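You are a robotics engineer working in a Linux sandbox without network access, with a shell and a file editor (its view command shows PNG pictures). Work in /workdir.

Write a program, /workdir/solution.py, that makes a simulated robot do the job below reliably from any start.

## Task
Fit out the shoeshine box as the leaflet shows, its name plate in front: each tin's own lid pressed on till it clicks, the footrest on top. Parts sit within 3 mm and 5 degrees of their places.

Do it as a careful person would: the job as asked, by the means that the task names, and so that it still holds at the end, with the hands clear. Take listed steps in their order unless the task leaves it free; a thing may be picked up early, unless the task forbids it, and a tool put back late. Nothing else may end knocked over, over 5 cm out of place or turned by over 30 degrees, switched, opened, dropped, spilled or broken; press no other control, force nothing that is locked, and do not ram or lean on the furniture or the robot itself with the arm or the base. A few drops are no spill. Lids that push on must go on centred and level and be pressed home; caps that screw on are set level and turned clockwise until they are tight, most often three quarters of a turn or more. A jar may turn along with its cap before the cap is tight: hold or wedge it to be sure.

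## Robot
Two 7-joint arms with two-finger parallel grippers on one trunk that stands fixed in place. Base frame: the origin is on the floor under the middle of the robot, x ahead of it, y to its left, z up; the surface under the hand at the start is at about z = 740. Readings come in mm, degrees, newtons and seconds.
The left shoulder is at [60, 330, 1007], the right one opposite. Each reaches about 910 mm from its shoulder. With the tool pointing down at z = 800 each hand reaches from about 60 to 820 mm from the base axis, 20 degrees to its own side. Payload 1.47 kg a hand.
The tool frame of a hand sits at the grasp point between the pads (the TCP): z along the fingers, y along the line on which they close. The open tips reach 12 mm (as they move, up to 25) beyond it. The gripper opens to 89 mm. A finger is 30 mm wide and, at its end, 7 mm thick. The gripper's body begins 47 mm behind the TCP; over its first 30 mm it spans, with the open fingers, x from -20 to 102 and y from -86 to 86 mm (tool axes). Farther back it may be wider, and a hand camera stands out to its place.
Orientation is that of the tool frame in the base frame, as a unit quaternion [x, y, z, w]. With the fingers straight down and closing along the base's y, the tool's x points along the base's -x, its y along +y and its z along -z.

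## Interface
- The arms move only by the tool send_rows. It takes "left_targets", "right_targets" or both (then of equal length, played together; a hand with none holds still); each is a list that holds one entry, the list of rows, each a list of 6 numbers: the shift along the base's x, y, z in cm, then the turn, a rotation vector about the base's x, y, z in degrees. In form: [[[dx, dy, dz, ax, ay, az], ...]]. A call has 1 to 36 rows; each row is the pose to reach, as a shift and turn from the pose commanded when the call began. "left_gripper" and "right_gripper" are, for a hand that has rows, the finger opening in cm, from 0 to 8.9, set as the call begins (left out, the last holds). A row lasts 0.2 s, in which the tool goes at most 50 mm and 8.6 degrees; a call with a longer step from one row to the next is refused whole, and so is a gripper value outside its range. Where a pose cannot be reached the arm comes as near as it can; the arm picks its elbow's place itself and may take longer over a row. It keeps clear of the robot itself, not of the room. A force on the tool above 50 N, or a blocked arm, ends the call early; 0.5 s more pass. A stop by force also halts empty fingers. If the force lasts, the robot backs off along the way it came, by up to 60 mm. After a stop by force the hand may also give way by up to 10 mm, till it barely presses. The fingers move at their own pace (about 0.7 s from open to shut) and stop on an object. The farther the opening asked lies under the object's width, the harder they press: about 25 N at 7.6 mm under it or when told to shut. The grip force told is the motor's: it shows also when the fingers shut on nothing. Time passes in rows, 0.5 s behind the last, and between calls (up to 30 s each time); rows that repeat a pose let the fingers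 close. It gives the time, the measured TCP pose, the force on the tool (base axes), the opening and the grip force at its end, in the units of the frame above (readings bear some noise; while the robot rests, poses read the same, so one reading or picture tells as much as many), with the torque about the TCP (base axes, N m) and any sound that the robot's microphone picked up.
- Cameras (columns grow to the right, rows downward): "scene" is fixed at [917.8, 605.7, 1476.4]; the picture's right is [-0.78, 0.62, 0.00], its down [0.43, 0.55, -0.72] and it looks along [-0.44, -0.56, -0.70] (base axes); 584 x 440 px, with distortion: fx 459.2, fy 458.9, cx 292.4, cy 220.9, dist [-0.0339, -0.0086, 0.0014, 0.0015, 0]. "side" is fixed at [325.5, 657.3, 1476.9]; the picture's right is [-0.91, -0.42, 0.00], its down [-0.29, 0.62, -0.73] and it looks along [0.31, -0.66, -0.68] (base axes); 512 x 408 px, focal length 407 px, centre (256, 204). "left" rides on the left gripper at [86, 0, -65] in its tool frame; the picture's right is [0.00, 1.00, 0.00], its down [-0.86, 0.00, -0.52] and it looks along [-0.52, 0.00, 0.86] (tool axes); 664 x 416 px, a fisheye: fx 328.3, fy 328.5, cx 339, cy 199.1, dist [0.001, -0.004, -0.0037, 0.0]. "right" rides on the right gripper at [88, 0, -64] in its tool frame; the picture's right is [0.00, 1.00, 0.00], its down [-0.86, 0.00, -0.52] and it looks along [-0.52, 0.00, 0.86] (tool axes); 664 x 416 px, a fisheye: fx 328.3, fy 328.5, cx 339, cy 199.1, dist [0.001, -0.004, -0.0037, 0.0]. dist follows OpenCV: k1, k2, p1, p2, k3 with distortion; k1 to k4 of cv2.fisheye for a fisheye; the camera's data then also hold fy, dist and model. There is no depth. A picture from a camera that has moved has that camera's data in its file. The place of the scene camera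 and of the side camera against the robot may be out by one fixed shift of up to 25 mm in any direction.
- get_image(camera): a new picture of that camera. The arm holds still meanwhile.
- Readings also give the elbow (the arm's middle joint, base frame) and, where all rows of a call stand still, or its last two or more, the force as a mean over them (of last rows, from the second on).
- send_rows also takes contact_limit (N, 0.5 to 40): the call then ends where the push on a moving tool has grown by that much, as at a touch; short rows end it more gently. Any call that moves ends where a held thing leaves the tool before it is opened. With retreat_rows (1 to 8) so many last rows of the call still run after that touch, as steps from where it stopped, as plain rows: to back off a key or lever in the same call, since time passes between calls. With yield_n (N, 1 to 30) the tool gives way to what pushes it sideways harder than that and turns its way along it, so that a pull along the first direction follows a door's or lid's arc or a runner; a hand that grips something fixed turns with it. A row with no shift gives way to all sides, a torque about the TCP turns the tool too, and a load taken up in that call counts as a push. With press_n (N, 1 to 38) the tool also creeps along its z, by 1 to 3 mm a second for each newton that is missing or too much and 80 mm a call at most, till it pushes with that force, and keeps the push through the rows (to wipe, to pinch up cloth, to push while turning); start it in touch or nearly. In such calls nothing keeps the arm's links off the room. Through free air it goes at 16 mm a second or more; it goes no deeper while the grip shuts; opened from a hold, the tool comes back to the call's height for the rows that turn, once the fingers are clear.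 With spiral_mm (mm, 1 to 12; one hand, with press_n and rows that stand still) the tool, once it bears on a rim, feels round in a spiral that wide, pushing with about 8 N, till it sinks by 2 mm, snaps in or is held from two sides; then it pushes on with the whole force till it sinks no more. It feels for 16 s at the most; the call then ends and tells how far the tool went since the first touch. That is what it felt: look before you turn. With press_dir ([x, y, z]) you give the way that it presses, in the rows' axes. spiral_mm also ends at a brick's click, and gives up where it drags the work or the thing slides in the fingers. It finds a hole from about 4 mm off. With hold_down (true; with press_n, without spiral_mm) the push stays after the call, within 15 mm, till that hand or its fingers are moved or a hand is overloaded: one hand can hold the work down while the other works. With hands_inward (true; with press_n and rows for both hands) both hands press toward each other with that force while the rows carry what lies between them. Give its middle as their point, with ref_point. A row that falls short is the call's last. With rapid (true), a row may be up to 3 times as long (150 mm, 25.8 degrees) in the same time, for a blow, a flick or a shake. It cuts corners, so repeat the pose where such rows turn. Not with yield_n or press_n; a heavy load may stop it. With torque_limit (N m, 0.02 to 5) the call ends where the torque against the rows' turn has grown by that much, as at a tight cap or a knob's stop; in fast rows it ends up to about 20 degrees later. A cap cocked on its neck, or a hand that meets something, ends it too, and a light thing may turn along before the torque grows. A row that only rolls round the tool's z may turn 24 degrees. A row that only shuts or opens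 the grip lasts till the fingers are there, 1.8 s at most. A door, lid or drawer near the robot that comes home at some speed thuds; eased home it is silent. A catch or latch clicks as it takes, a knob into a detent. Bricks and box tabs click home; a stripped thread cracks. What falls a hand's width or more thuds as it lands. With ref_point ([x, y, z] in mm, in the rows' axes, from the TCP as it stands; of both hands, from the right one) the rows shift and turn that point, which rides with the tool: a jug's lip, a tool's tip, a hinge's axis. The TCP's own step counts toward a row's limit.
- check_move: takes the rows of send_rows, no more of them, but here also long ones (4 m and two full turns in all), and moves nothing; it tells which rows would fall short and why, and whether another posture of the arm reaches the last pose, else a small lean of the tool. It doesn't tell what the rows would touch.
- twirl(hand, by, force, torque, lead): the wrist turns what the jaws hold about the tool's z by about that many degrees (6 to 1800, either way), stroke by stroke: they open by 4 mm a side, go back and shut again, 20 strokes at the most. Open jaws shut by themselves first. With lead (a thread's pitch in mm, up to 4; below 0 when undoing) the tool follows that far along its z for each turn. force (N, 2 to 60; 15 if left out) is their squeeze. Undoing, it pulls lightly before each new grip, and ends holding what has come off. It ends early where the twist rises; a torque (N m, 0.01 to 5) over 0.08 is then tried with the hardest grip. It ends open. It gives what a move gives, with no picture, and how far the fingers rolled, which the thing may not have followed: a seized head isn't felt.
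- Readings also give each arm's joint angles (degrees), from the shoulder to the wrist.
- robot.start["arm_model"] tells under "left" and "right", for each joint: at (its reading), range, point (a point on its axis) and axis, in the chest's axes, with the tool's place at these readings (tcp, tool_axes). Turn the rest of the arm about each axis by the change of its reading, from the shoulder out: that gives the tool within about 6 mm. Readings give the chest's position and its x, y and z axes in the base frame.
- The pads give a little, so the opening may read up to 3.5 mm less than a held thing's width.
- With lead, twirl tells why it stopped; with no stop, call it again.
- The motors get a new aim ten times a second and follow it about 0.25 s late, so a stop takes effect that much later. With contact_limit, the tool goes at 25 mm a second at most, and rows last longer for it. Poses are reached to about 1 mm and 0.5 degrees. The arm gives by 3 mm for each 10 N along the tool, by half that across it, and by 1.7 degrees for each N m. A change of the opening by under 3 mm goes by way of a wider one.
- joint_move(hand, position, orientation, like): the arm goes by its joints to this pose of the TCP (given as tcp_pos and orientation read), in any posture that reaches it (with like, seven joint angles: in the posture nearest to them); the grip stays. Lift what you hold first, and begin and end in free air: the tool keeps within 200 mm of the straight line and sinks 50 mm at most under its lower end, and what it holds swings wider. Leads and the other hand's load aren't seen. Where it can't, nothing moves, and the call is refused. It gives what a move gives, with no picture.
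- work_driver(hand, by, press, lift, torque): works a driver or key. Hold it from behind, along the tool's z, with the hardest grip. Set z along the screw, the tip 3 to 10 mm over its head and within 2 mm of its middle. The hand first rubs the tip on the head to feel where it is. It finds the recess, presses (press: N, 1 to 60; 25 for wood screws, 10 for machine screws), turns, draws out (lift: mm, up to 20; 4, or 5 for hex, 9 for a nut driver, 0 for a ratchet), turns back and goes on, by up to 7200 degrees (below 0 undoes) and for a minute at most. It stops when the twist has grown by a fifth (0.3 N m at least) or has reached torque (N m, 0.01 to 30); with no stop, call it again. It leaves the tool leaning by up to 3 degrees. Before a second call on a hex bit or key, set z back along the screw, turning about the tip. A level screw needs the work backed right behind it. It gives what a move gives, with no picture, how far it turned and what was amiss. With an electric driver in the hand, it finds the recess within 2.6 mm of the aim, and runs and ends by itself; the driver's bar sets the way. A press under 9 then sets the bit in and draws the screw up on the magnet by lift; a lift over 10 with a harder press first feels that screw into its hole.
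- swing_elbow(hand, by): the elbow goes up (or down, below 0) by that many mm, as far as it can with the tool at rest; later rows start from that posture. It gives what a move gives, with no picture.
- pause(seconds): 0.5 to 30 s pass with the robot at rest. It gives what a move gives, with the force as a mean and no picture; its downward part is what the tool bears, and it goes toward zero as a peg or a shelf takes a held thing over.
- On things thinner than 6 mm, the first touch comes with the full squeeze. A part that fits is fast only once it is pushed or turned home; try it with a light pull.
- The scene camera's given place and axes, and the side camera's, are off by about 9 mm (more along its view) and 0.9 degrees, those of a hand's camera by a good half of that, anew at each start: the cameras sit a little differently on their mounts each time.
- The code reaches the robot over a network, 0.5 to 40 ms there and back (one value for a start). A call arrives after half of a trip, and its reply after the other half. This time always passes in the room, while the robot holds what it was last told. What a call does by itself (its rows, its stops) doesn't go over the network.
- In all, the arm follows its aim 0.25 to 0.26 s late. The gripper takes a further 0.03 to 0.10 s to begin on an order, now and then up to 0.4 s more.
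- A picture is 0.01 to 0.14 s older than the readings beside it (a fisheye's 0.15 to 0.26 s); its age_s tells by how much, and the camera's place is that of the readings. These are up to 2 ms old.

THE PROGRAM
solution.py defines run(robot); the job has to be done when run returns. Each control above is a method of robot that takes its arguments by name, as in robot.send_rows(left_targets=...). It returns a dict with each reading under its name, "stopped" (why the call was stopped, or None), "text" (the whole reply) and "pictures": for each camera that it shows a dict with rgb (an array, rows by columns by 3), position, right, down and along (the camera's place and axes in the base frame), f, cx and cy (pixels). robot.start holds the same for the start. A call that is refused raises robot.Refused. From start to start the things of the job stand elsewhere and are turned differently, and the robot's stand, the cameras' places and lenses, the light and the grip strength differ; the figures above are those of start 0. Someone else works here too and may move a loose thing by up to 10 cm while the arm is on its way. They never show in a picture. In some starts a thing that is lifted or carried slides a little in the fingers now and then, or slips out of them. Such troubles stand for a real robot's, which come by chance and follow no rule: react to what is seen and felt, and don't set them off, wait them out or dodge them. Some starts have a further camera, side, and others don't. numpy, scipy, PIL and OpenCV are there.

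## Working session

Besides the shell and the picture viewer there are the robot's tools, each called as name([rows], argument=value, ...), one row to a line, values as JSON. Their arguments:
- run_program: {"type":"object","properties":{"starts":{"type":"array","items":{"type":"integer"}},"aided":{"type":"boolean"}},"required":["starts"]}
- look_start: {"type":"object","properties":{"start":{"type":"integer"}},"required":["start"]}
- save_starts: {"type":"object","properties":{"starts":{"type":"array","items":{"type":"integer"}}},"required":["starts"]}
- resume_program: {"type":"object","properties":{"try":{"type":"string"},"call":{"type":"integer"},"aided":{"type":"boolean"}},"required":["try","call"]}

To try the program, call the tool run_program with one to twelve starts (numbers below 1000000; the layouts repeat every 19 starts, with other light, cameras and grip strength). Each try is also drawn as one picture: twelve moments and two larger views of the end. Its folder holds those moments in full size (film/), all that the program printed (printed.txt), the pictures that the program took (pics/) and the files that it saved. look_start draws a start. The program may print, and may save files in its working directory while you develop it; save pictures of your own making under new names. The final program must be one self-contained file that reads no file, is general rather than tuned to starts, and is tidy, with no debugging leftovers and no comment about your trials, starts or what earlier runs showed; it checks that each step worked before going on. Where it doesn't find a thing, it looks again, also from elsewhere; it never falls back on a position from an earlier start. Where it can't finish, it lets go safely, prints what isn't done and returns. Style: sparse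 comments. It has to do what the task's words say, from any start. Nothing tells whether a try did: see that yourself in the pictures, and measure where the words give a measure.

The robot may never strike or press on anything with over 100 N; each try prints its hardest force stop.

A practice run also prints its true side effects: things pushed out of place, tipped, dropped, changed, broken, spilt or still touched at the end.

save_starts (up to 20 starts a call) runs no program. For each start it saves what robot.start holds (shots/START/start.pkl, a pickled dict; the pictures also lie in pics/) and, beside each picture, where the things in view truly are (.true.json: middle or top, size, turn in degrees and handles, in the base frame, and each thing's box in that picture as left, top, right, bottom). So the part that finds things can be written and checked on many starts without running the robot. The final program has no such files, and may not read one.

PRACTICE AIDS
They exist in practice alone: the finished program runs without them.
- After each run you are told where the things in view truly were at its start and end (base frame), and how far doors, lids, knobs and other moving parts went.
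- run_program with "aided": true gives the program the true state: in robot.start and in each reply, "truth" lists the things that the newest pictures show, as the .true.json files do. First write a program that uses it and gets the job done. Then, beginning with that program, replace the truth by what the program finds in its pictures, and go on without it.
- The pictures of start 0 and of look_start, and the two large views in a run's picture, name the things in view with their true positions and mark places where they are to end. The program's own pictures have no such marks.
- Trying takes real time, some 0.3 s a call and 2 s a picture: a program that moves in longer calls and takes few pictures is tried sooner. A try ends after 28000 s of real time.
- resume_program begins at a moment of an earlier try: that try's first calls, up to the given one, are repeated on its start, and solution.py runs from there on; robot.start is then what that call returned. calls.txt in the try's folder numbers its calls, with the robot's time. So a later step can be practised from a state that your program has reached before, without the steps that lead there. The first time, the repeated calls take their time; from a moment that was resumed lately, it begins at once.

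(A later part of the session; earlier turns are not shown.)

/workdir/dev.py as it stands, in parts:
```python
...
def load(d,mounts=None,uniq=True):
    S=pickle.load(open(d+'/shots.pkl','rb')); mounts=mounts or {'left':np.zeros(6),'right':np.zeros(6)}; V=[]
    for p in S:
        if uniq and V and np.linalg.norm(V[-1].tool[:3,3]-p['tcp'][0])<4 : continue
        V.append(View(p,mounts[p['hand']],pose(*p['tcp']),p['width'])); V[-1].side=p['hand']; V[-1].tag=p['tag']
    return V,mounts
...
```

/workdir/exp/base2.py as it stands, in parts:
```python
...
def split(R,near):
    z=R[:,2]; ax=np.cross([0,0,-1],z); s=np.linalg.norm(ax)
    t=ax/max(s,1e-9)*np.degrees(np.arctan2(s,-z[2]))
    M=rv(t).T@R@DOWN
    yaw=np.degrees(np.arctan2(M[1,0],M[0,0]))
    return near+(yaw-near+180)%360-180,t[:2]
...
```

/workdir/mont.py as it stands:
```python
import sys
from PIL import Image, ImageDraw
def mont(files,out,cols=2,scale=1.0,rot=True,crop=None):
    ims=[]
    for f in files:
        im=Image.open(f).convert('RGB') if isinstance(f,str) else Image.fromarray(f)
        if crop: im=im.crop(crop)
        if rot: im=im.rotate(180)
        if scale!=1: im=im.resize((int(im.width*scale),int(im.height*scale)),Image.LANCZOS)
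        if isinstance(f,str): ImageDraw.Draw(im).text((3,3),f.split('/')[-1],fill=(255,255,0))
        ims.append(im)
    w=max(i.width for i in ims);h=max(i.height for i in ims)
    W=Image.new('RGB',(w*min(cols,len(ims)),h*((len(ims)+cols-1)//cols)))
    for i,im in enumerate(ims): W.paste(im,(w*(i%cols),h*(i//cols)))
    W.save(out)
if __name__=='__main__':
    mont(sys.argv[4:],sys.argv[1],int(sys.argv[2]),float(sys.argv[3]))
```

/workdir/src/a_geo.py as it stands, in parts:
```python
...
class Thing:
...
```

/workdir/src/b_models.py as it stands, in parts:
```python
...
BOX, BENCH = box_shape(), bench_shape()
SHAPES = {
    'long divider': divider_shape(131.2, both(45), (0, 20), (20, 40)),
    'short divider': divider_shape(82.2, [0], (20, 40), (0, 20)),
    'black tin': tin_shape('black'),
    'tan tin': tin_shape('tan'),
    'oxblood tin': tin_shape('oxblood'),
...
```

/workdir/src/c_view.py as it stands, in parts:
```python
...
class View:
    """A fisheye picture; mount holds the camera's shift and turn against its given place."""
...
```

```bash
cd /workdir; cat src/c_view.py
```

```text
# ---------------------------------------------------------------- pictures

HUE_LOW, HUE_STEP, HUE_CELLS = np.array([-0.9, -0.7, 2.4]), np.array([0.0125, 0.0175, 0.15]), (200, 130, 24)


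def hue(rgb):
    r, g, b = np.moveaxis(np.log(np.maximum(rgb, 0) + 6), -1, 0)
    return np.stack([r - g, g - b, (r + g + b) / 3], -1)


def colour_table():
    """Log likelihood of each colour under each material."""
    axes = [low + step * np.arange(n) for low, step, n in zip(HUE_LOW, HUE_STEP, HUE_CELLS)]
    t = np.linspace(-1, 1, 41)
    share = np.exp(-2 * t * t) / np.exp(-2 * t * t).sum()
    table = []
    for *colours, stray in COLOURS.values():
        line = hue(np.stack([np.interp(t, (-1, 0, 1), c) for c in np.transpose(colours)], 1))
        bells = [np.exp(-0.5 * ((axis - line[:, k, None]) / s) ** 2) / (2.5 * s)
                 for k, (axis, s) in enumerate(zip(axes, (stray, 1.3 * stray, 0.2)))]
        table.append(np.log(np.einsum('t,ti,tj,tk->ijk', share, *bells, optimize=True) + 0.3).ravel())
    return np.array([np.max(table, 0) - 0.5] + table, np.float32)


LIKELIHOOD = colour_table()


class View:
    """A fisheye picture; mount holds the camera's shift and turn against its given place."""

    def __init__(self, picture, mount, tool, width):
        self.picture, self.mount, self.tool = picture, mount, tool
        u, _, v = np.linalg.svd(np.array([picture['right'], picture['down'], picture['along']], float).T)
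        self.given = pose(picture['position'], u @ v)
        self.focus = np.array([picture['f'], picture.get('fy', picture['f'])])
        self.middle = np.array([picture['cx'], picture['cy']])
        self.lens = [float(k) for k in picture['dist']]
        self.rgb = cv2.GaussianBlur(picture['rgb'].astype(np.float32), (0, 0), 0.7)
        self.rgb *= 110 / np.median(self.rgb[::4, ::4])
        self.hand = Thing('hand', Shape(finger_bodies(width), 0), tool)
        self.cells = self.grain = None
        self.place()

    def place(self, step=0.0):
        fix = self.mount + step
        self.T = self.given @ pose(fix[:3], rot(fix[3:]))
        self.eye, self.layers, self.backdrop = self.T[:3, 3], {}, None

    def _bend(self, t):
        k, t2 = self.lens, t * t
        return 1 + t2 * (k[0] + t2 * (k[1] + t2 * (k[2] + t2 * k[3])))

    def pixels(self, x, y, z):
        r = np.sqrt(x * x + y * y) + 1e-6
        t = np.minimum(np.arctan2(r, z), 1.5)
        scale = t * self._bend(t) / r
        return (x * scale * float(self.focus[0]) + float(self.middle[0]),
                y * scale * float(self.focus[1]) + float(self.middle[1]))

    def project(self, points):
        return np.stack(self.pixels(*((points - self.eye) @ self.T[:3, :3]).T), -1)

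    def rays(self, pixels):
        m = (pixels - self.middle) / self.focus
        t = d = np.linalg.norm(m, axis=-1) + 1e-9
        for _ in range(4):
            t = d / self._bend(t)
        return np.c_[m * (np.sin(t) / d)[:, None], np.cos(t)] @ self.T[:3, :3].T

    def shows(self, pixels):
        size = np.array(self.rgb.shape[1::-1])
        return ((pixels > 4) & (pixels < size - 5)).all(-1) & (np.linalg.norm(pixels - self.middle, axis=-1) < 325)

    def set_backdrop(self, things):
        """Notes, at half size, what the known things leave unexplained in the picture."""
        key = [(id(t), t.T.tobytes()) for t in things]
        if key == self.backdrop:
            return
        rgb = self.rgb[::2, ::2]
        if not self.layers:
            grid = np.mgrid[:rgb.shape[0], :rgb.shape[1]][::-1].reshape(2, -1).T * 2.0
            self.grid = self.rays(grid).astype(np.float32)
            self.free = np.where(self.shows(grid), cast([self.hand], self.eye, self.grid, 3.0)[0], 0)
        self.depth, material = self.free.astype(np.float32), np.zeros(len(self.free), int)
        for k, thing in zip(key, things):
            if k not in self.layers:
                depth, kind = cast([thing], self.eye, self.grid)
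                hit = np.flatnonzero(depth < np.inf)
                self.layers[k] = hit, depth[hit].astype(np.float32), kind[hit].astype(np.uint8)
            hit, depth, kind = self.layers[k]
            front = depth < self.depth[hit]
            self.depth[hit[front]], material[hit[front]] = depth[front], kind[front]
        self.layers, self.backdrop = {k: self.layers[k] for k in key}, key
        rgb = rgb.reshape(-1, 3)
        ground = np.flatnonzero(np.isin(material, (1, 2, 3)) & (self.depth < 550))[::5]
        if len(ground) > 200:
            ground = ground[material[ground] < 3] if np.sum(material[ground] < 3) > 500 else ground
            ratio = np.array([c[1] for c in COLOURS.values()])[material[ground] - 1] / (rgb[ground] + 1)
            rgb = rgb * np.median(ratio / ratio[:, 1:2], 0) * np.median(ratio[:, 1])
        cells = np.clip(np.rint((hue(rgb) - HUE_LOW) / HUE_STEP), 0, np.array(HUE_CELLS) - 1).astype(int)
        self.cells = np.ravel_multi_index(cells.T, HUE_CELLS)
        self.explained = LIKELIHOOD[material, self.cells]

    def gain(self, material, at):
        return np.clip(LIKELIHOOD[material, self.cells[at]] - self.explained[at], -2.5, 2.5)

    def edge_grain(self):
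        """Strength and doubled angle of the edge at each pixel, as a vector."""
        if self.grain is None:
            tinted = 2.5 * self.rgb - 1.5 * self.rgb.mean(2, keepdims=True)
            level = self.rgb.mean(2, keepdims=True) + 60
            gx, gy = (cv2.Sobel(tinted, -1, k, 1 - k, scale=0.125) / level for k in (1, 0))
            grain = np.dstack([(gx * gx - gy * gy).sum(2), 2 * (gx * gy).sum(2)])
            power = (gx * gx + gy * gy).sum(2)
            grain /= (0.5 * (power + cv2.dilate(power, np.ones((5, 5)))) + 0.05 ** 2)[..., None]
            self.grain = cv2.GaussianBlur(grain, (0, 0), 1.0).reshape(-1, 2).T.copy()
        return self.grain

    def locate(self, x, y, z):
        """For points in the camera's frame: their pixel, its half-size cell, and whether they are in sight."""
        u, v = self.pixels(x, y, z)
        h, w = self.rgb.shape[:2]
        at = (np.clip(v * 0.5 + 0.5, 0, (h - 1) // 2).astype(int) * ((w + 1) // 2)
              + np.clip(u * 0.5 + 0.5, 0, (w - 1) // 2).astype(int))
        return u, v, at, (self.depth[at] + 5) ** 2 > x * x + y * y + z * z

    def edges_in_sight(self, thing, others):
        """The thing's edge samples that show, their pixels and their normals in the picture."""
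        edges = thing.shape.edges
        to_eye = apply(inv(thing.T), self.eye) - edges[:, :3]
        a, b = (np.sum(edges[:, k:k + 3] * to_eye, 1) > 0 for k in (6, 9))
        edges = edges[(a ^ b) | (a & b & (edges[:, 12] > 0))]
        points = apply(thing.T, edges[:, :3])
        pixels = self.project(points)
        along = self.project(apply(thing.T, edges[:, :3] + edges[:, 3:6])) - pixels
        far, rays = np.linalg.norm(points - self.eye, axis=1), unit(points - self.eye)
        keep = self.shows(pixels) & (np.linalg.norm(along, axis=1) * far > 0.25 * self.focus[0])
        edges, pixels, along, far, rays = (v[keep] for v in (edges, pixels, along, far, rays))
        keep = ((cast([thing] + [o for o in others if o is not thing], self.eye, rays)[0] > far - 1.5)
                & (cast([self.hand], self.eye, rays, 2.0)[0] > far))
        return edges[keep], pixels[keep], unit(along[keep]) @ [[0, 1], [-1, 0]]

    def edge_near(self, pixels, normals, spread):
        """The likeliest edge across each point: its offset along the normal and its weight."""
        steps = np.arange(-np.ceil(2.5 * spread) - 2, np.ceil(2.5 * spread) + 2.1, 0.5)
        line = pixels[:, None] + steps[:, None] * normals[:, None]
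        profile = sum(cv2.remap(self.rgb, (line + k * normals[:, None, ::-1] * (1, -1)).astype(np.float32),
                                None, cv2.INTER_CUBIC, borderMode=cv2.BORDER_REPLICATE) for k in (-1.3, 0, 1.3)) / 3
        change = profile[:, 2:] - profile[:, :-2]
        slope = np.linalg.norm(change, axis=2) + np.linalg.norm(change - change.mean(2, keepdims=True), axis=2)
        slope /= profile[:, 1:-1].mean(2) + 60
        before, peak, after = slope[:, :-2], slope[:, 1:-1], slope[:, 2:]
        offset = steps[2:-2] + 0.25 * (before - after) / np.minimum(before - 2 * peak + after, -1e-9)
        weight = np.where((peak > before) & (peak >= after), peak ** 2 / (peak ** 2 + 0.06 ** 2), 0)
        best = (weight * np.exp(-0.5 * (steps[2:-2] / spread) ** 2)).argmax(1)[:, None]
        weight = np.take_along_axis(weight, best, 1)[:, 0]
        return np.take_along_axis(offset, best, 1)[:, 0] * (weight > 0), weight


# How freely a fit may shift a thing along, and turn it about, three axes.
FREE = np.array([5, 5, 2, 3, 3, 5])
RESTING = np.array([5, 5, 0.03, 0.02, 0.02, 5])
IN_HAND = np.array([0.3, 0.02, 0.3, 0.02, 0.3, 0.02])
MOUNT_SPREAD = np.array([5, 5, 8, 0.5, 0.5, 0.5])


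def fit(thing, views, others, spreads=(4, 2.5, 1.5, 1), freedom=FREE, axes=np.eye(3), mounts=()):
    """Moves the thing (and the listed camera mounts) till its edges lie on those in the views.

    Returns the share of its outline that the pictures bear out.
    """
    start, about, step, support = thing.T, thing.centre, np.zeros(6), 0.0
    prior = 1 / np.r_[freedom, np.tile(MOUNT_SPREAD, len(mounts))] ** 2
    for spread in spreads:
        rows, misses, weights = [], [], []
        for view in views:
            edges, pixels, normals = view.edges_in_sight(thing, others)
            if len(edges) < 4:
                continue
            points = apply(thing.T, edges[:, :3])
            zoom = max(1, 220 / np.median(np.linalg.norm(points - view.eye, axis=1)))
            pull = np.stack([np.sum((view.project(points + 0.1 * e) - pixels) * normals, 1) * 10 for e in np.eye(3)], 1)
            row = np.zeros((len(points), len(prior)))
            row[:, :6] = np.c_[pull @ axes, np.radians(np.cross(points - thing.centre, pull)) @ axes]
            for k, mount in enumerate(mounts):
                if mount is view.mount:
                    R = view.T[:3, :3]
                    row[:, 6 * k + 6:6 * k + 12] = -np.c_[pull @ R, np.radians(np.cross(points - view.eye, pull)) @ R]
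            offset, weight = view.edge_near(pixels, normals, spread * zoom)
            rows.append(row / zoom)
            misses.append(offset / zoom)
            weights.append(weight)
        if not rows:
            return 0.0
        rows, misses, weights = np.concatenate(rows), np.concatenate(misses), np.concatenate(weights)
        now, change = np.concatenate([step, *mounts]), np.zeros(len(prior))
        for _ in range(6):
            w = weights / (1 + ((misses - rows @ change) / (0.6 * spread)) ** 2) ** 2
            change = np.linalg.solve(rows.T @ (rows * w[:, None]) + np.diag(prior), rows.T @ (w * misses) - prior * now)
        support = np.mean(weights * np.exp(-0.5 * ((misses - rows @ change) / 0.8) ** 2))
        step += change[:6]
        thing.T = nudged(start, np.r_[axes @ step[:3], axes @ step[3:]], about)
        for k, mount in enumerate(mounts):
            mount += change[6 * k + 6:6 * k + 12]
        for view in views if mounts else ():
            view.place()
    return support


def measure(thing, views, others):
    """Fits a thing as it would rest on the others, unless a free fit is far better."""
    others = [o for o in others if o is not thing]
    views = [v for v in views if np.linalg.norm(v.eye - thing.centre) < 500]
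    relief, start = Relief(others), thing.T
    results = [(0.7 * fit(thing, views, others, (3, 2, 1.5, 1)), thing.T)]
    for thing.T in (start, thing.T):
        for spreads in ((3, 2), (1.5, 1)):
            thing.T = relief.settled(thing.shape, thing.T)
            support = fit(thing, views, others, spreads, RESTING)
        results.append((support, thing.T))
    support, thing.T = max(results, key=lambda result: result[0])
    return support


def tell_ends(thing, views):
    """Turns a nearly symmetric part end for end if the views bear that out better."""
    if thing.kind in MIDDLES:
        flip = nudged(np.eye(4), np.array([0, 0, 0, 180, 0, 0]), Z * MIDDLES[thing.kind])
        edges = thing.shape.edges
        odd = KDTree(edges[:, :3]).query(apply(flip, edges[:, :3]))[0] > 2.2
        poses = np.array([thing.T, thing.T @ flip])
        colour, outline, _ = rate(thing.shape, poses, views, edges=edges[odd])
        thing.T = poses[np.argmax(outline + 0.1 * colour)]


def rate(shape, poses, views, detail=1.0, edges=None):
    """How well colours and edges in the views bear out each pose, and how much of it they show."""
    pick = np.random.default_rng(0)
    share = np.cumsum(shape.faces[:, 6])
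    count = int(160 * detail)
    faces = shape.faces[np.searchsorted(share, (np.arange(count) + pick.random(count)) / count * share[-1])]
    edges = shape.edges if edges is None else edges
    edges = pick.permutation(edges)[:int(detail * min(len(edges), 900) * (detail > 0.4))]
    faces, edges = faces.astype(np.float32), edges.astype(np.float32)
    colour, outline, sight = np.zeros((3, len(poses)))
    for view in views:
        centres = poses[:, :3, :3] @ shape.centre + poses[:, :3, 3]
        far = np.linalg.norm(centres - view.eye, axis=1)
        near = np.flatnonzero((far < 520) & (angle(centres - view.eye, view.T[:3, 2])
                                             < 52 + np.degrees(shape.radius / far)))
        if not len(near):
            continue
        T = (inv(view.T) @ poses[near]).astype(np.float32)
        eye = -np.einsum('nji,nj->ni', T[:, :3, :3], T[:, :3, 3])
        trust = np.minimum(1, (300 / far[near]) ** 2)

        def towards(samples, k):
            return eye @ samples[:, k:k + 3].T - np.sum(samples[:, :3] * samples[:, k:k + 3], 1)

        def seen_from(points, mask):
            return [(T[:, k, :3] @ points.T + T[:, k, 3:])[mask] for k in range(3)]

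        slant = towards(faces, 3) / far[near, None]
        i, j = np.nonzero(slant > 0)
        _, _, at, seen = view.locate(*seen_from(faces[:, :3], slant > 0))
        area = slant[i, j] * seen
        colour[near] += trust * np.bincount(i, area * view.gain(faces[j, 7].astype(int), at), len(near)) * 4 / count
        in_sight = np.bincount(i, area, len(near)) / np.maximum(np.bincount(i, slant[i, j], len(near)), 1e-6)
        sight[near] += trust * in_sight
        if len(edges):
            a, b = towards(edges, 6) > 0, towards(edges, 9) > 0
            drawn = (a ^ b) | (a & b & (edges[:, 12] > 0))
            i = np.nonzero(drawn)[0]
            u, v, _, seen = view.locate(*seen_from(edges[:, :3], drawn))
            du, dv = view.pixels(*seen_from(edges[:, :3] + edges[:, 3:6], drawn))
            du, dv = du - u, dv - v
            h, w = view.rgb.shape[:2]
            at = np.clip(v + 0.5, 0, h - 1).astype(int) * w + np.clip(u + 0.5, 0, w - 1).astype(int)
            c, s = view.edge_grain()
            agree = (c[at] * (dv * dv - du * du) - 2 * s[at] * du * dv) / (du * du + dv * dv + 1e-3)
            outline[near] += trust * np.bincount(i, agree * seen, len(near)) / np.maximum(drawn.sum(1), 1)
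    return colour / (sight + 0.5), outline / (sight + 0.5), sight


class Relief:
    """The height of the highest surface over each spot of the table."""
    STEP, LOW, SIZE = 1.0, np.array([0, -950]), (1250, 1900)

    def __init__(self, things):
        self.height = np.full(self.SIZE, TABLE_Z, np.float32)
        self.grown = {}
        for thing in things:
            if thing.tops[0] != thing.T.tobytes():
                thing.tops = thing.T.tobytes(), *self._tops(thing)
            window, tops = thing.tops[1:]
            self.height[window] = np.maximum(self.height[window], tops)

    def _tops(self, thing):
        cells = (apply(thing.T, thing.shape.corners)[:, :2] - self.LOW) / self.STEP
        low, high = (np.clip(v.astype(int), 0, self.SIZE) for v in (cells.min(0), cells.max(0) + 2))
        window = np.s_[low[0]:high[0], low[1]:high[1]]
        spots = np.mgrid[window].reshape(2, -1).T * self.STEP + self.LOW
        depth = cast([thing], np.c_[spots, np.full(len(spots), 1500)], np.tile(-Z, (len(spots), 1)))[0]
        return window, (1500 - depth).reshape(high - low).astype(np.float32)

    def under(self, points, margin=0):
        """Height below the points, with all things grown sideways by the margin (or shrunk)."""
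        if margin not in self.grown:
            shape = cv2.MORPH_ELLIPSE if margin < 10 else cv2.MORPH_RECT
            disc = cv2.getStructuringElement(shape, (2 * abs(margin) + 1,) * 2)
            self.grown[margin] = (cv2.dilate if margin > 0 else cv2.erode)(self.height, disc)
        i, j = (np.clip((points[..., k] - self.LOW[k]) / self.STEP + 0.5, 0, self.SIZE[k] - 1).astype(int) for k in (0, 1))
        return self.grown[margin][i, j]

    def lift(self, poses, points, margin, headroom):
        """How far each pose must rise for its points to clear everything."""
        points = placed(poses.astype(np.float32), points.astype(np.float32))
        return np.maximum((self.under(points, margin) + headroom - points[..., 2]).max(-1), 0)

    def rested(self, shape, poses):
        """The poses, raised or lowered till the shape touches what is below it."""
        points = placed(poses, shape.edges[::len(shape.edges) // 150 + 1, :3])
        poses = poses.copy()
        poses[:, 2, 3] += (self.under(points, -2) - points[..., 2]).max(1)
        return poses

    def settled(self, shape, T):
        """The pose, tilted and lowered till the shape's middle is as low as it can get."""
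        for limit in (0.12, 0.06, 0.02):
            points, middle = apply(T, np.r_[shape.corners, shape.edges[:, :3]]), apply(T, shape.centre)
            gap = points[:, 2] - self.under(points, -1)
            near = (gap > -7) & (gap < 4 + 2 * limit * shape.radius)
            if not near.any():
                break
            levers = np.c_[np.ones(near.sum()), points[near, :2] - middle[:2]]
            lift, a, b = linprog([1, 0, 0], -levers, gap[near], bounds=[(-12, 30), both(limit), both(limit)]).x
            T = nudged(T, np.array([0, 0, lift, np.degrees(b), -np.degrees(a), 0]), middle)
        return T


def search(shape, lies, views, relief, region, hints=(), count=3, seeds=3000):
    """The likeliest places of a shape within the region, by trial and selection among poses."""
    chance = np.random.default_rng(1)
    tried = [np.reshape(hints, (-1, 4, 4))]
    for view in views:
        everywhere = np.arange(len(view.cells))
        for material in np.unique(shape.faces[:, 7]).astype(int):
            faces = shape.faces[shape.faces[:, 7] == material]
            fresh = (view.gain(material, everywhere) > 1) & (view.depth > 60) & (view.depth < 520)
            fresh = cv2.erode(fresh.astype(np.uint8).reshape(view.rgb[::2, ::2].shape[:2]), np.ones((2, 2)))
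            at = np.flatnonzero(fresh)
            spots = view.eye + view.grid[at] * view.depth[at, None]
            inside = region(spots)
            if not inside.any():
                continue
            n = int(seeds / len(views) * (0.2 + faces[:, 6].sum() / shape.faces[:, 6].sum()))
            k = chance.choice(np.flatnonzero(inside), n)
            R = (Rotation.from_rotvec(np.outer(chance.random(n) * 2 * np.pi, Z)).as_matrix()
                 @ np.array(lies)[chance.integers(len(lies), size=n)])
            face = np.einsum('nij,nj->ni', R, faces[chance.integers(len(faces), size=n), :3])
            rise = face[:, 2] - (R[:, 2] @ shape.corners.T).min(1)
            rays = view.grid[at[k]]
            tried.append(pose(spots[k] - rays * (rise / np.maximum(-rays[:, 2], 0.3))[:, None] - face, R))
    poses, kept = np.concatenate(tried), []
    for stage, (size, detail) in enumerate(((1, 0.3), (0.7, 0.3), (0.5, 0.5), (0.35, 0.5), (0.25, 0.5), (0.15, 1), (0.1, 1), (0, 1))):
        poses = relief.rested(shape, poses)
        centres = placed(poses, shape.centre[None])[:, 0]
        poses, centres = poses[region(centres)], centres[region(centres)]
        if not len(poses):
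            return []
        colour, outline, _ = rate(shape, poses, views, detail)
        order, kept = np.argsort(-colour - 4 * outline), []
        while len(order) and len(kept) < (max(count + 2, int(40 * size)) if size else count):
            kept.append(order[0])
            order = order[np.linalg.norm(centres[order] - centres[order[0]], axis=1) > 12]
        n = 70 if size else 1
        stride = chance.normal(size=(len(kept), n, 6)) * size * chance.random((len(kept), n, 1)) * 2
        stride[:, 0] = 0
        stride[..., 3:5] *= chance.random((len(kept), n, 1)) < 0.4
        R = Rotation.from_rotvec(stride[..., 3:].reshape(-1, 3) * (0.25, 0.25, min(0.6, 16 / shape.radius))).as_matrix()
        about = np.repeat(centres[kept], n, 0)
        poses = pose(about + 9 * stride[..., :3].reshape(-1, 3) - np.einsum('nij,nj->ni', R, about), R) @ np.repeat(poses[kept], n, 0)
    return list(poses)


def find_box(views, known):
    """The rough place of the box on the board."""
    for view in views:
        view.set_backdrop(known)
    best = np.array([600.0, 0, 0])
    for span, count in (((200, 300, 30), (21, 31, 5)), ((20, 20, 10), (9, 9, 9)), ((5, 5, 2.5), (7, 7, 5))):
        axes = [np.linspace(b - s, b + s, n) for b, s, n in zip(best, span, count)]
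        x, y, yaw = np.reshape(np.meshgrid(*axes), (3, -1))
        poses = pose(np.c_[x, y, np.full(len(x), BOARD_Z)], rot(np.outer(yaw, Z)))
        colour, outline, sight = rate(BOX, poses, views, 0.5)
        k = np.argmax((colour + 4 * outline) * (sight + 0.5))
        best = x[k], y[k], yaw[k]
    return poses[k]


def calibrate(box, views):
    """Finds how each hand camera sits on its mount, and the box with it."""
    mounts = list({id(v.mount): v.mount for v in views}.values())
    shifts = np.mgrid[-18:19:2, -18:19:2, -15:16:5].reshape(3, -1).T
    rows, misses = [], []
    for view in views:
        view.set_backdrop([])
        edges = view.edges_in_sight(box, [])[0]
        if len(edges) < 150:
            continue
        axes, R = np.linalg.svd([box.centre - view.eye])[2][::-1].T, view.T[:3, :3]
        best = shifts[rate(BOX, pose(shifts @ axes.T) @ box.T, [view], 0.5, edges)[1].argmax()]
        row = np.zeros((3, 2 + 6 * len(mounts)))
        k = 2 + 6 * [id(m) for m in mounts].index(id(view.mount))
        row[:, :2] = np.eye(3, 2)
        row[:, k:k + 6] = -np.c_[R, np.radians(np.cross(R.T, box.centre - view.eye)).T]
        rows.append(axes.T @ row * [[1], [1], [0.4]])
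        misses.append(best * (1, 1, 0.4))
    if len(rows) < 3:
        return 0.0
    rows, misses = np.concatenate(rows), np.concatenate(misses)
    prior, change = np.diag(1.5 / np.r_[10, 10, np.tile(MOUNT_SPREAD, len(mounts))] ** 2), np.zeros(rows.shape[1])
    for scale in (20, 10, 5, 3, 2, 2):
        w = 1 / (1 + ((misses - rows @ change) / scale) ** 2)
        change = np.linalg.solve(rows.T @ (rows * w[:, None]) + prior, rows.T @ (w * misses))
    box.T = pose((*change[:2], 0)) @ box.T
    for k, mount in enumerate(mounts):
        mount += change[2 + 6 * k:8 + 6 * k]
    for view in views:
        view.place()
    return fit(box, views, [], (4, 3, 2, 1.5, 1, 1), RESTING, mounts=mounts)


def fit_in_hand(part, tool, views):
    """Finds how a held part has slid or swung between the pads."""
    for view in views:
        view.set_backdrop([])
    chance, slack, step = np.random.default_rng(3), np.array([2, 0, 3, 0, 6, 0]), np.zeros(6)
    axes, pads = tool[:3, :3], apply(tool, Z * 12)
    for size in (1.5, 0.6, 0.2):
        trials = step + np.r_[np.zeros((1, 6)), chance.normal(size=(300, 6))] * size * slack
        poses = np.array([nudged(part.T, np.r_[axes @ t[:3], axes @ t[3:]], pads) for t in trials])
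        score = rate(part.shape, poses, views)[1] - 0.015 * np.linalg.norm(trials / (slack + 1e-9), axis=1)
        step = trials[score.argmax()]
    part.T = poses[score.argmax()]
    return fit(part, views, [], (2, 1.5, 1), IN_HAND, axes)


def belief(thing, views, support):
    """One figure for how surely the thing is where it is thought to be; above 1 it is there."""
    colour, outline, sight = (v[0] for v in rate(thing.shape, thing.T[None], views))
    return 0.25 * min(colour, 2.5) + 1.5 * outline + support * min(1, 0.4 + sight) + thing.shape.radius / 700 - 0.1


def overlap(a, b):
    """Whether two things reach well into each other."""
    for u, v in ((a, b), (b, a)):
        if u.name in SHAPES:
            inside = u.shape.faces[:, :3] - 3 * u.shape.faces[:, 3:6]
            if (v.shape.material_at(apply(inv(v.T) @ u.T, inside), -0.5) >= 0).mean() > 0.06:
                return True
    return False


def identify(missing, views, known, region, hints):
    """Places as many of the missing things as the views show, the surest first; returns those."""
    found, leads = [], {}
    while len(found) < len(missing):
        for view in views:
            view.set_backdrop(known + found)
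        relief = Relief(known + found)
        for name in {t.name for t in missing if t not in found and not leads.get(t.name)}:
            leads[name] = []
            for T in search(SHAPES[name], LIES[name.split()[-1]], views, relief, region, hints(name)):
                lead = Thing(name, SHAPES[name], T)
                leads[name].append((belief(lead, views, measure(lead, views, known + found)), lead))
        count = len(found)
        for score, lead in sorted(sum(leads.values(), []), key=lambda pair: -pair[0]):
            waiting = [t for t in missing if t.name == lead.name and t not in found]
            if score > 1 and waiting and not any(overlap(lead, t) for t in known + found):
                tell_ends(lead, views)
                waiting[0].T, waiting[0].score = lead.T, score
                found.append(waiting[0])
        if len(found) == count:
            break
        leads = {}
    return found
```

```bash
cd /workdir; cat src/z_debug.py; cat build.sh; sed -n 95,140p runs/012_start57/calls.txt | cut -c1-260; ls runs/012_start57/pics | head -5
```

```text
# ======== practice-only logging
import pickle, time, traceback
np.set_printoptions(precision=1, suppress=True, linewidth=220)
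LOG = open('log.txt', 'w'); META = []; TRUTH = []; STATE = {'calls': 0}; T0 = time.time()
def log(*a):
    print(*a, file=LOG, flush=True)
def kind_of(n):
    for k, v in (('lid', None), ('tin', None), ('post', 'post'), ('brush', 'brush'), ('bottle', 'bottle'), ('dauber', 'dauber'), ('box', 'box')):
        if k in n and (k != 'tin' or n.endswith('tin')): return v or n.split()[1] + ' ' + k
    return n
def err(t, T=None):
    T = t.T if T is None else T
    if T is None: return 'lost'
    c = apply(T, t.shape.centre); L = [u for u in TRUTH if kind_of(u['name']) == t.name and u['centre'][1] > -790]
    if not L: return f'at {c}'
    u = min(L, key=lambda u: np.linalg.norm(c - u['centre']))
    s = f"err {c - u['centre']} tilt {angle(T[:3, 2], Z):.1f}/{u['tilt']}"
    if t.kind not in ROUND and u['tilt'] < 10: s += ' yaw %.1f' % (wrap(2 * (heading(T[:3, 0]) - u['yaw'] - 90 * (t.kind != 'post'))) / 2)
    return s
def extra(r):
    return [l[:200] for l in r['text'].split('\n') if l.strip() and not any(k in l for k in ('clock', 'tcp_pos', 'orientation', 'ft_force', '_moment', 'gripper_width', 'grip_force', 'joint angles', '_elbow', 'chest', 'joints allow', 'mean force', 'as much as was asked'))]
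class Spy:
    def __init__(s, robot): s.r = robot; s.start = robot.start; s.Refused = robot.Refused; TRUTH[:] = robot.start.get('truth') or []
    def __getattr__(s, name):
        def call(**kw):
            STATE['calls'] += 1; r = getattr(s.r, name)(**kw)
            if name == 'get_image':
                if r.get('truth') is not None:
                    names = {u['name'] for u in r['truth']}
                    TRUTH[:] = r['truth'] + [u for u in TRUTH if u['name'] not in names]
            elif name == 'check_move':
                if 'short' in r['text'] or STATE.setdefault('cm', 0) < 1: log('   check_move', repr(r['text'][:500])); STATE['cm'] = 1
            elif extra(r):
                h = kw.get('hand') or ('left' if 'left_targets' in kw else 'right')
                log('   !', STATE['calls'], h, np.array(r[h + '_tcp_pos']), 'J', np.round(r[h + '_joint angles']), extra(r))
            return r
        return call
def trace(cls, name, after, before=None):
    old = getattr(cls, name) if cls else globals()[name]
    def new(*a, **k):
        b = before(*a, **k) if before else None
        r = old(*a, **k); after(r, b, *a, **k); return r
    setattr(cls, name, new) if cls else globals().__setitem__(name, new)
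def _photo(v, b, arm):
    job = STATE['job']
    META.append(dict(side=arm.side, tool=arm.tool, width=arm.width, mount=arm.mount, call=STATE['calls'], truth=list(TRUTH), held=arm.held and arm.held.name,
                     things=[(t.name, t.T) for t in (job.bench, job.box, *job.seats)], cam={k: x for k, x in v.picture.items() if k != 'rgb'}))
trace(Arm, 'photo', _photo)
trace(Job, '__init__', lambda r, b, job, robot: STATE.update(job=job))
trace(None, 'calibrate', lambda r, b, box, views: log('calibrate %.2f' % r, box.T[:3, 3], err(box), [a.mount for a in STATE['job'].arms]))
trace(None, 'identify', lambda r, b, missing, *a: [log('  found' if t in r else '  MISSING', t.name, *(('%.2f' % t.score, t.centre.round(), err(t)) if t in r else ())) for t in missing])
trace(None, 'belief', lambda r, b, t, v, sup: STATE.update(belief='belief %.2f support %.2f' % (r, sup)))
trace(None, 'fit', lambda r, b, t, *a, **k: STATE.update(fits=STATE.get('fits', [])[-3:] + [(r, t, t.T)]))
trace(Job, 'bring', lambda *a, **k: None, lambda job, part, aside=False: log(f'== {part.name} aside={aside} pic {len(META)} call {STATE["calls"]} t {time.time() - T0:.0f}'))
trace(Job, 'confirm', lambda r, b, job, part, views: log(' confirm', r, STATE['belief'], err(part), 'pic', len(META) - 1))
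trace(Job, 'check_box', lambda r, b, job, arm, views: log('  box %.2f' % STATE['fits'][-1][0], 'moved', (job.box.T - b)[:2, 3], err(job.box)), lambda job, *a: job.box.T)
trace(Job, 'check_seat', lambda r, b, job, part, views: log(' seat', r, 'support %.2f %.2f' % tuple(f[0] for f in STATE['fits'][-2:]), 'off', np.array(offset(part, job.goal(part))), err(part), 'pic', len(META) - 1))
def _hold(r, b, job, arm, views):
    f = STATE['fits'][-1]
    log('  hold', 'prior', err(arm.held, b), *(('| fit %.2f' % f[0], err(arm.held, f[2]), 'taken' if arm.held.T is not b else '') if f[1].name == arm.held.name else ()), 'pic', len(META) - 1)
trace(Job, 'check_hold', _hold, lambda job, arm, views: (STATE.update(fits=[(0, job.box, None)]), arm.held.T)[1])
def _plan(plan, b, job, part, goal):
    if not plan: return log(' NO PLAN')
    a, gap = plan.pose_at(plan.start); n = plan.next_pose()
    log(' plan', plan.arm.side, 'cost %.1f' % plan.cost, 'w', plan.grasp.width, 'gap', gap, 'at', plan.grasp.T[:3, 3], 'tilt %.0f>%.0f' % (angle(a[:3, 2], -Z), angle(n[:3, 2], -Z)), 'wrist', np.round(plan.arm.wrist(a)), np.round(plan.arm.wrist(n)), 'goal' if plan.move.T is goal else type(plan.move).__name__)
trace(Job, 'plan_pick', _plan)
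def J(arm): return np.round(arm.latest[arm.side + '_joint angles'])
trace(Job, 'close_on', lambda r, b, job, arm, part, tool, g: log('  gripped %.1f' % arm.width, 'hover support %.2f' % b, 'J', J(arm), 'call', STATE['calls']), lambda *a: STATE['fits'][-1][0])
trace(Job, 'lower', lambda r, b, job, arm, tool, entry: log('  lowered', r, (arm.tool - tool)[:3, 3], 'calls', STATE['calls'] - b, 'J', J(arm)), lambda *a: STATE['calls'])
trace(Job, 'push_on', lambda r, b, job, arm, tool: log('  pushed', arm.clicked, (arm.tool - tool)[:3, 3]))
trace(Job, 'press_lid', lambda r, b, job, arm, lid: log('  press_lid', r))
trace(Job, 'lose', lambda r, b, job, part: log(' LOST', part.name, 'last fit %.2f' % STATE['fits'][-1][0], 'pic', len(META) - 1, 'call', STATE['calls']))
trace(Job, 'hand_over', lambda r, b, job, *a: log('  handed over'))
_init = Trouble.__init__
Trouble.__init__ = lambda s, *a: (log(' TROUBLE', *a, 'call', STATE['calls'], 'pic', len(META) - 1), _init(s, *a))[1]
_run = run
def run(robot):
    try:
        _run(Spy(robot))
    except Exception:
        log(traceback.format_exc()); print(traceback.format_exc()[-1500:])
    finally:
        log('end t %.0f cpu %.0f calls %d pics %d' % (time.time() - T0, time.process_time(), STATE['calls'], len(META))); pickle.dump(META, open('meta.pkl', 'wb'))
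#!/bin/bash
# build.sh [final]: concatenates src into solution.py (with the logging layer unless final)
cd /workdir; cat src/[a-y]_*.py > solution.py; [ "$1" = final ] || cat src/z_debug.py $EXTRA >> solution.py; python3 -m py_compile solution.py && wc -l solution.py
95 231.0 s send_rows
96 232.0 s joint_move
97 236.6 s send_rows
98 236.7 s get_image
99 241.3 s send_rows
100 242.4 s send_rows
101 242.4 s get_image
102 247.0 s send_rows
103 247.0 s get_image
104 251.7 s send_rows
105 252.8 s send_rows
106 252.8 s get_image
107 254.1 s check_move
108 254.1 s check_move
109 258.7 s send_rows
110 260.2 s send_rows
111 260.2 s get_image
112 262.6 s send_rows
113 263.6 s send_rows
114 264.8 s send_rows
115 264.8 s get_image
116 264.9 s check_move
117 269.1 s send_rows
118 269.1 s get_image
119 270.1 s send_rows
120 271.3 s send_rows
121 275.6 s send_rows
122 276.6 s send_rows
123 281.0 s send_rows
124 282.0 s send_rows
125 286.3 s send_rows
126 287.3 s send_rows
127 291.6 s send_rows
128 292.6 s send_rows
129 296.9 s send_rows
130 297.9 s send_rows
131 302.3 s send_rows
132 304.9 s send_rows
133 304.9 s get_image
134 309.2 s send_rows
135 309.2 s get_image
136 313.7 s send_rows
137 314.4 s joint_move
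138 314.5 s get_image
139 314.6 s check_move
140 316.6 s send_rows
000_left.json
000_left.png
000_right.json
000_right.png
000_scene.json
```

View /workdir/runs/012_start57/film.png

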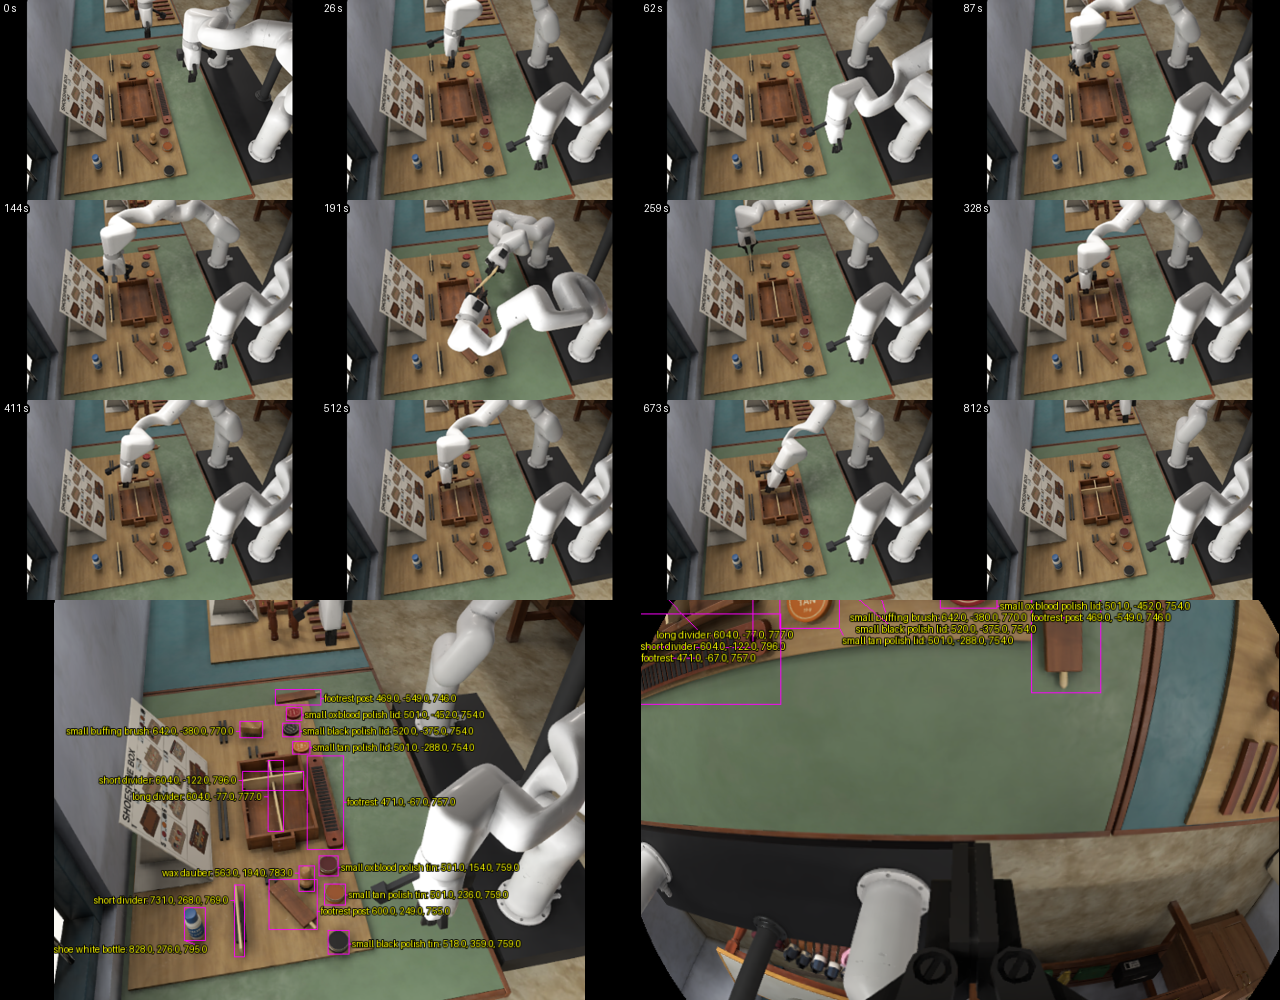

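```bash
cd /workdir; cat dev.py; ls runs/012_start57/pics | grep png | sed -n 1,40p | tr '\n' ' '
```

```text
import glob,pickle,time,sys
for f in sorted(glob.glob('/workdir/src/[a-y]_*.py')): exec(compile(open(f).read(),f,'exec'))
from PIL import Image
from mont import mont
RUN={s:glob.glob(f'/workdir/runs/00[78]_start{s}')[0] for s in range(19,38)}
def load(d,mounts=None,uniq=True):
    S=pickle.load(open(d+'/shots.pkl','rb')); mounts=mounts or {'left':np.zeros(6),'right':np.zeros(6)}; V=[]
    for p in S:
        if uniq and V and np.linalg.norm(V[-1].tool[:3,3]-p['tcp'][0])<4 : continue
        V.append(View(p,mounts[p['hand']],pose(*p['tcp']),p['width'])); V[-1].side=p['hand']; V[-1].tag=p['tag']
    return V,mounts
def truths(V):
    d={}
    for v in V:
        for t in v.picture['truth'] or []: d.update({(t['name'],tuple(t['centre'])):t} if kind_of(t['name']) in [*SHAPES,'box'] and (t['name']!='post') and t['centre'][1]>-760 else {})
    return list(d.values())
def draw(v,things,others=(),s=2,crop=None,col=(0,255,255)):
    im=np.clip(v.rgb*(1.1),0,255).astype(np.uint8); im=cv2.resize(im,None,fx=s,fy=s,interpolation=cv2.INTER_CUBIC)
    for t in things:
        _,px,n=v.edges_in_sight(t,list(others))
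        for p,k in zip(px,n):
            q=(p+.5)*s-.5; d=np.array([-k[1],k[0]])*1.0
            cv2.line(im,tuple(np.round((q-d)*16).astype(int)),tuple(np.round((q+d)*16).astype(int)),col,1,cv2.LINE_AA,4)
    if crop is not None:
        c,r=crop; c=(v.project(np.array([c],float))[0]*s).astype(int); im=np.pad(im,((2*r,2*r),(2*r,2*r),(0,0)))
        c=np.clip(c,-r,np.array(im.shape[1::-1])-3*r-1); im=im[c[1]+r:c[1]+3*r,c[0]+r:c[0]+3*r]
    return im
np.set_printoptions(precision=2,suppress=True,linewidth=170)
def kind_of(n):
    for k,v in (('lid',None),('tin',None),('post','post'),('brush','brush'),('bottle','bottle'),('dauber','dauber'),('box','box')):
        if k in n and (k!='tin' or n.endswith('tin')): return v or n.split()[1]+' '+k
    return n
def true_thing(t):
    """pose from truth when it is unambiguous, else None"""
    k=kind_of(t['name'])
    if k not in SHAPES: return None
    sh=SHAPES[k]
    if k=='post':
        if t['tilt']==90: R=rot(0,0,t['yaw'])@rot(90,0,0)
        elif t['tilt']==0: R=rot(0,0,t['yaw'])
        else: return None
    elif t['tilt']==0: R=rot(0,0,t['yaw']+90)
    else: return None
    return Thing(k,sh,pose(np.array(t['centre'])-R@sh.centre,R))
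000_left.png 000_right.png 000_scene.png 000_side.png 006_left.png 008_left.png 014_right.png 016_right.png 023_left.png 025_left.png 028_left.png 032_left.png 034_left.png 037_left.png 039_left.png 042_left.png 044_left.png 050_right.png 052_right.png 055_right.png 059_right.png 061_right.png 064_right.png 066_right.png 069_right.png 071_right.png 074_right.png 077_right.png 083_right.png 088_right.png 095_right.png 096_left.png 106_left.png 111_left.png 122_right.png 126_right.png 128_right.png 131_right.png 137_right.png 141_right.png 
```

```bash
cd /workdir; cat >> dev.py <<'EOF'
def loadrun(d):
    """views of a run of the real program; .meta holds the state at the time"""
    if not d.startswith('/'): d=glob.glob(f'/workdir/runs/{d}*')[0]
    M=pickle.load(open(d+'/meta.pkl','rb')); P=[p for p in sorted(glob.glob(d+'/pics/*.png'),key=lambda p:int(p.split('/')[-1].split('_')[0])) if '/000_' not in p]
    assert len(P)==len(M),(len(P),len(M))
    class L:
        cache={}
        def __len__(s): return len(M)
        def __getitem__(s,k):
            if k not in s.cache:
                m=M[k]; v=View(dict(m['cam'],rgb=np.array(Image.open(P[k]).convert('RGB'))),m['mount'],m['tool'],m['width']); v.meta=m; s.cache[k]=v
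            return s.cache[k]
    return L()
def scene(m):
    return [Thing(n,{'bench':BENCH,'box':BOX}.get(n) or SHAPES[n],T) for n,T in m['things'] if T is not None]
def save(im,name): Image.fromarray(im).save('/workdir/v/'+name)
EOF
cat > t13.py <<'EOF'
exec(open('/workdir/dev.py').read())
V=loadrun('012')
ims=[]
for k in (22,23,24,32,33,34):
    v=V[k]; S=scene(v.meta)
    ims.append(np.clip(v.rgb*1.2,0,255).astype(np.uint8))
save(np.concatenate([np.concatenate(ims[i:i+2],1) for i in (0,2,4)],0),'a.png')
EOF
OMP_NUM_THREADS=1 python3 t13.py
```

```text
(no output)
```

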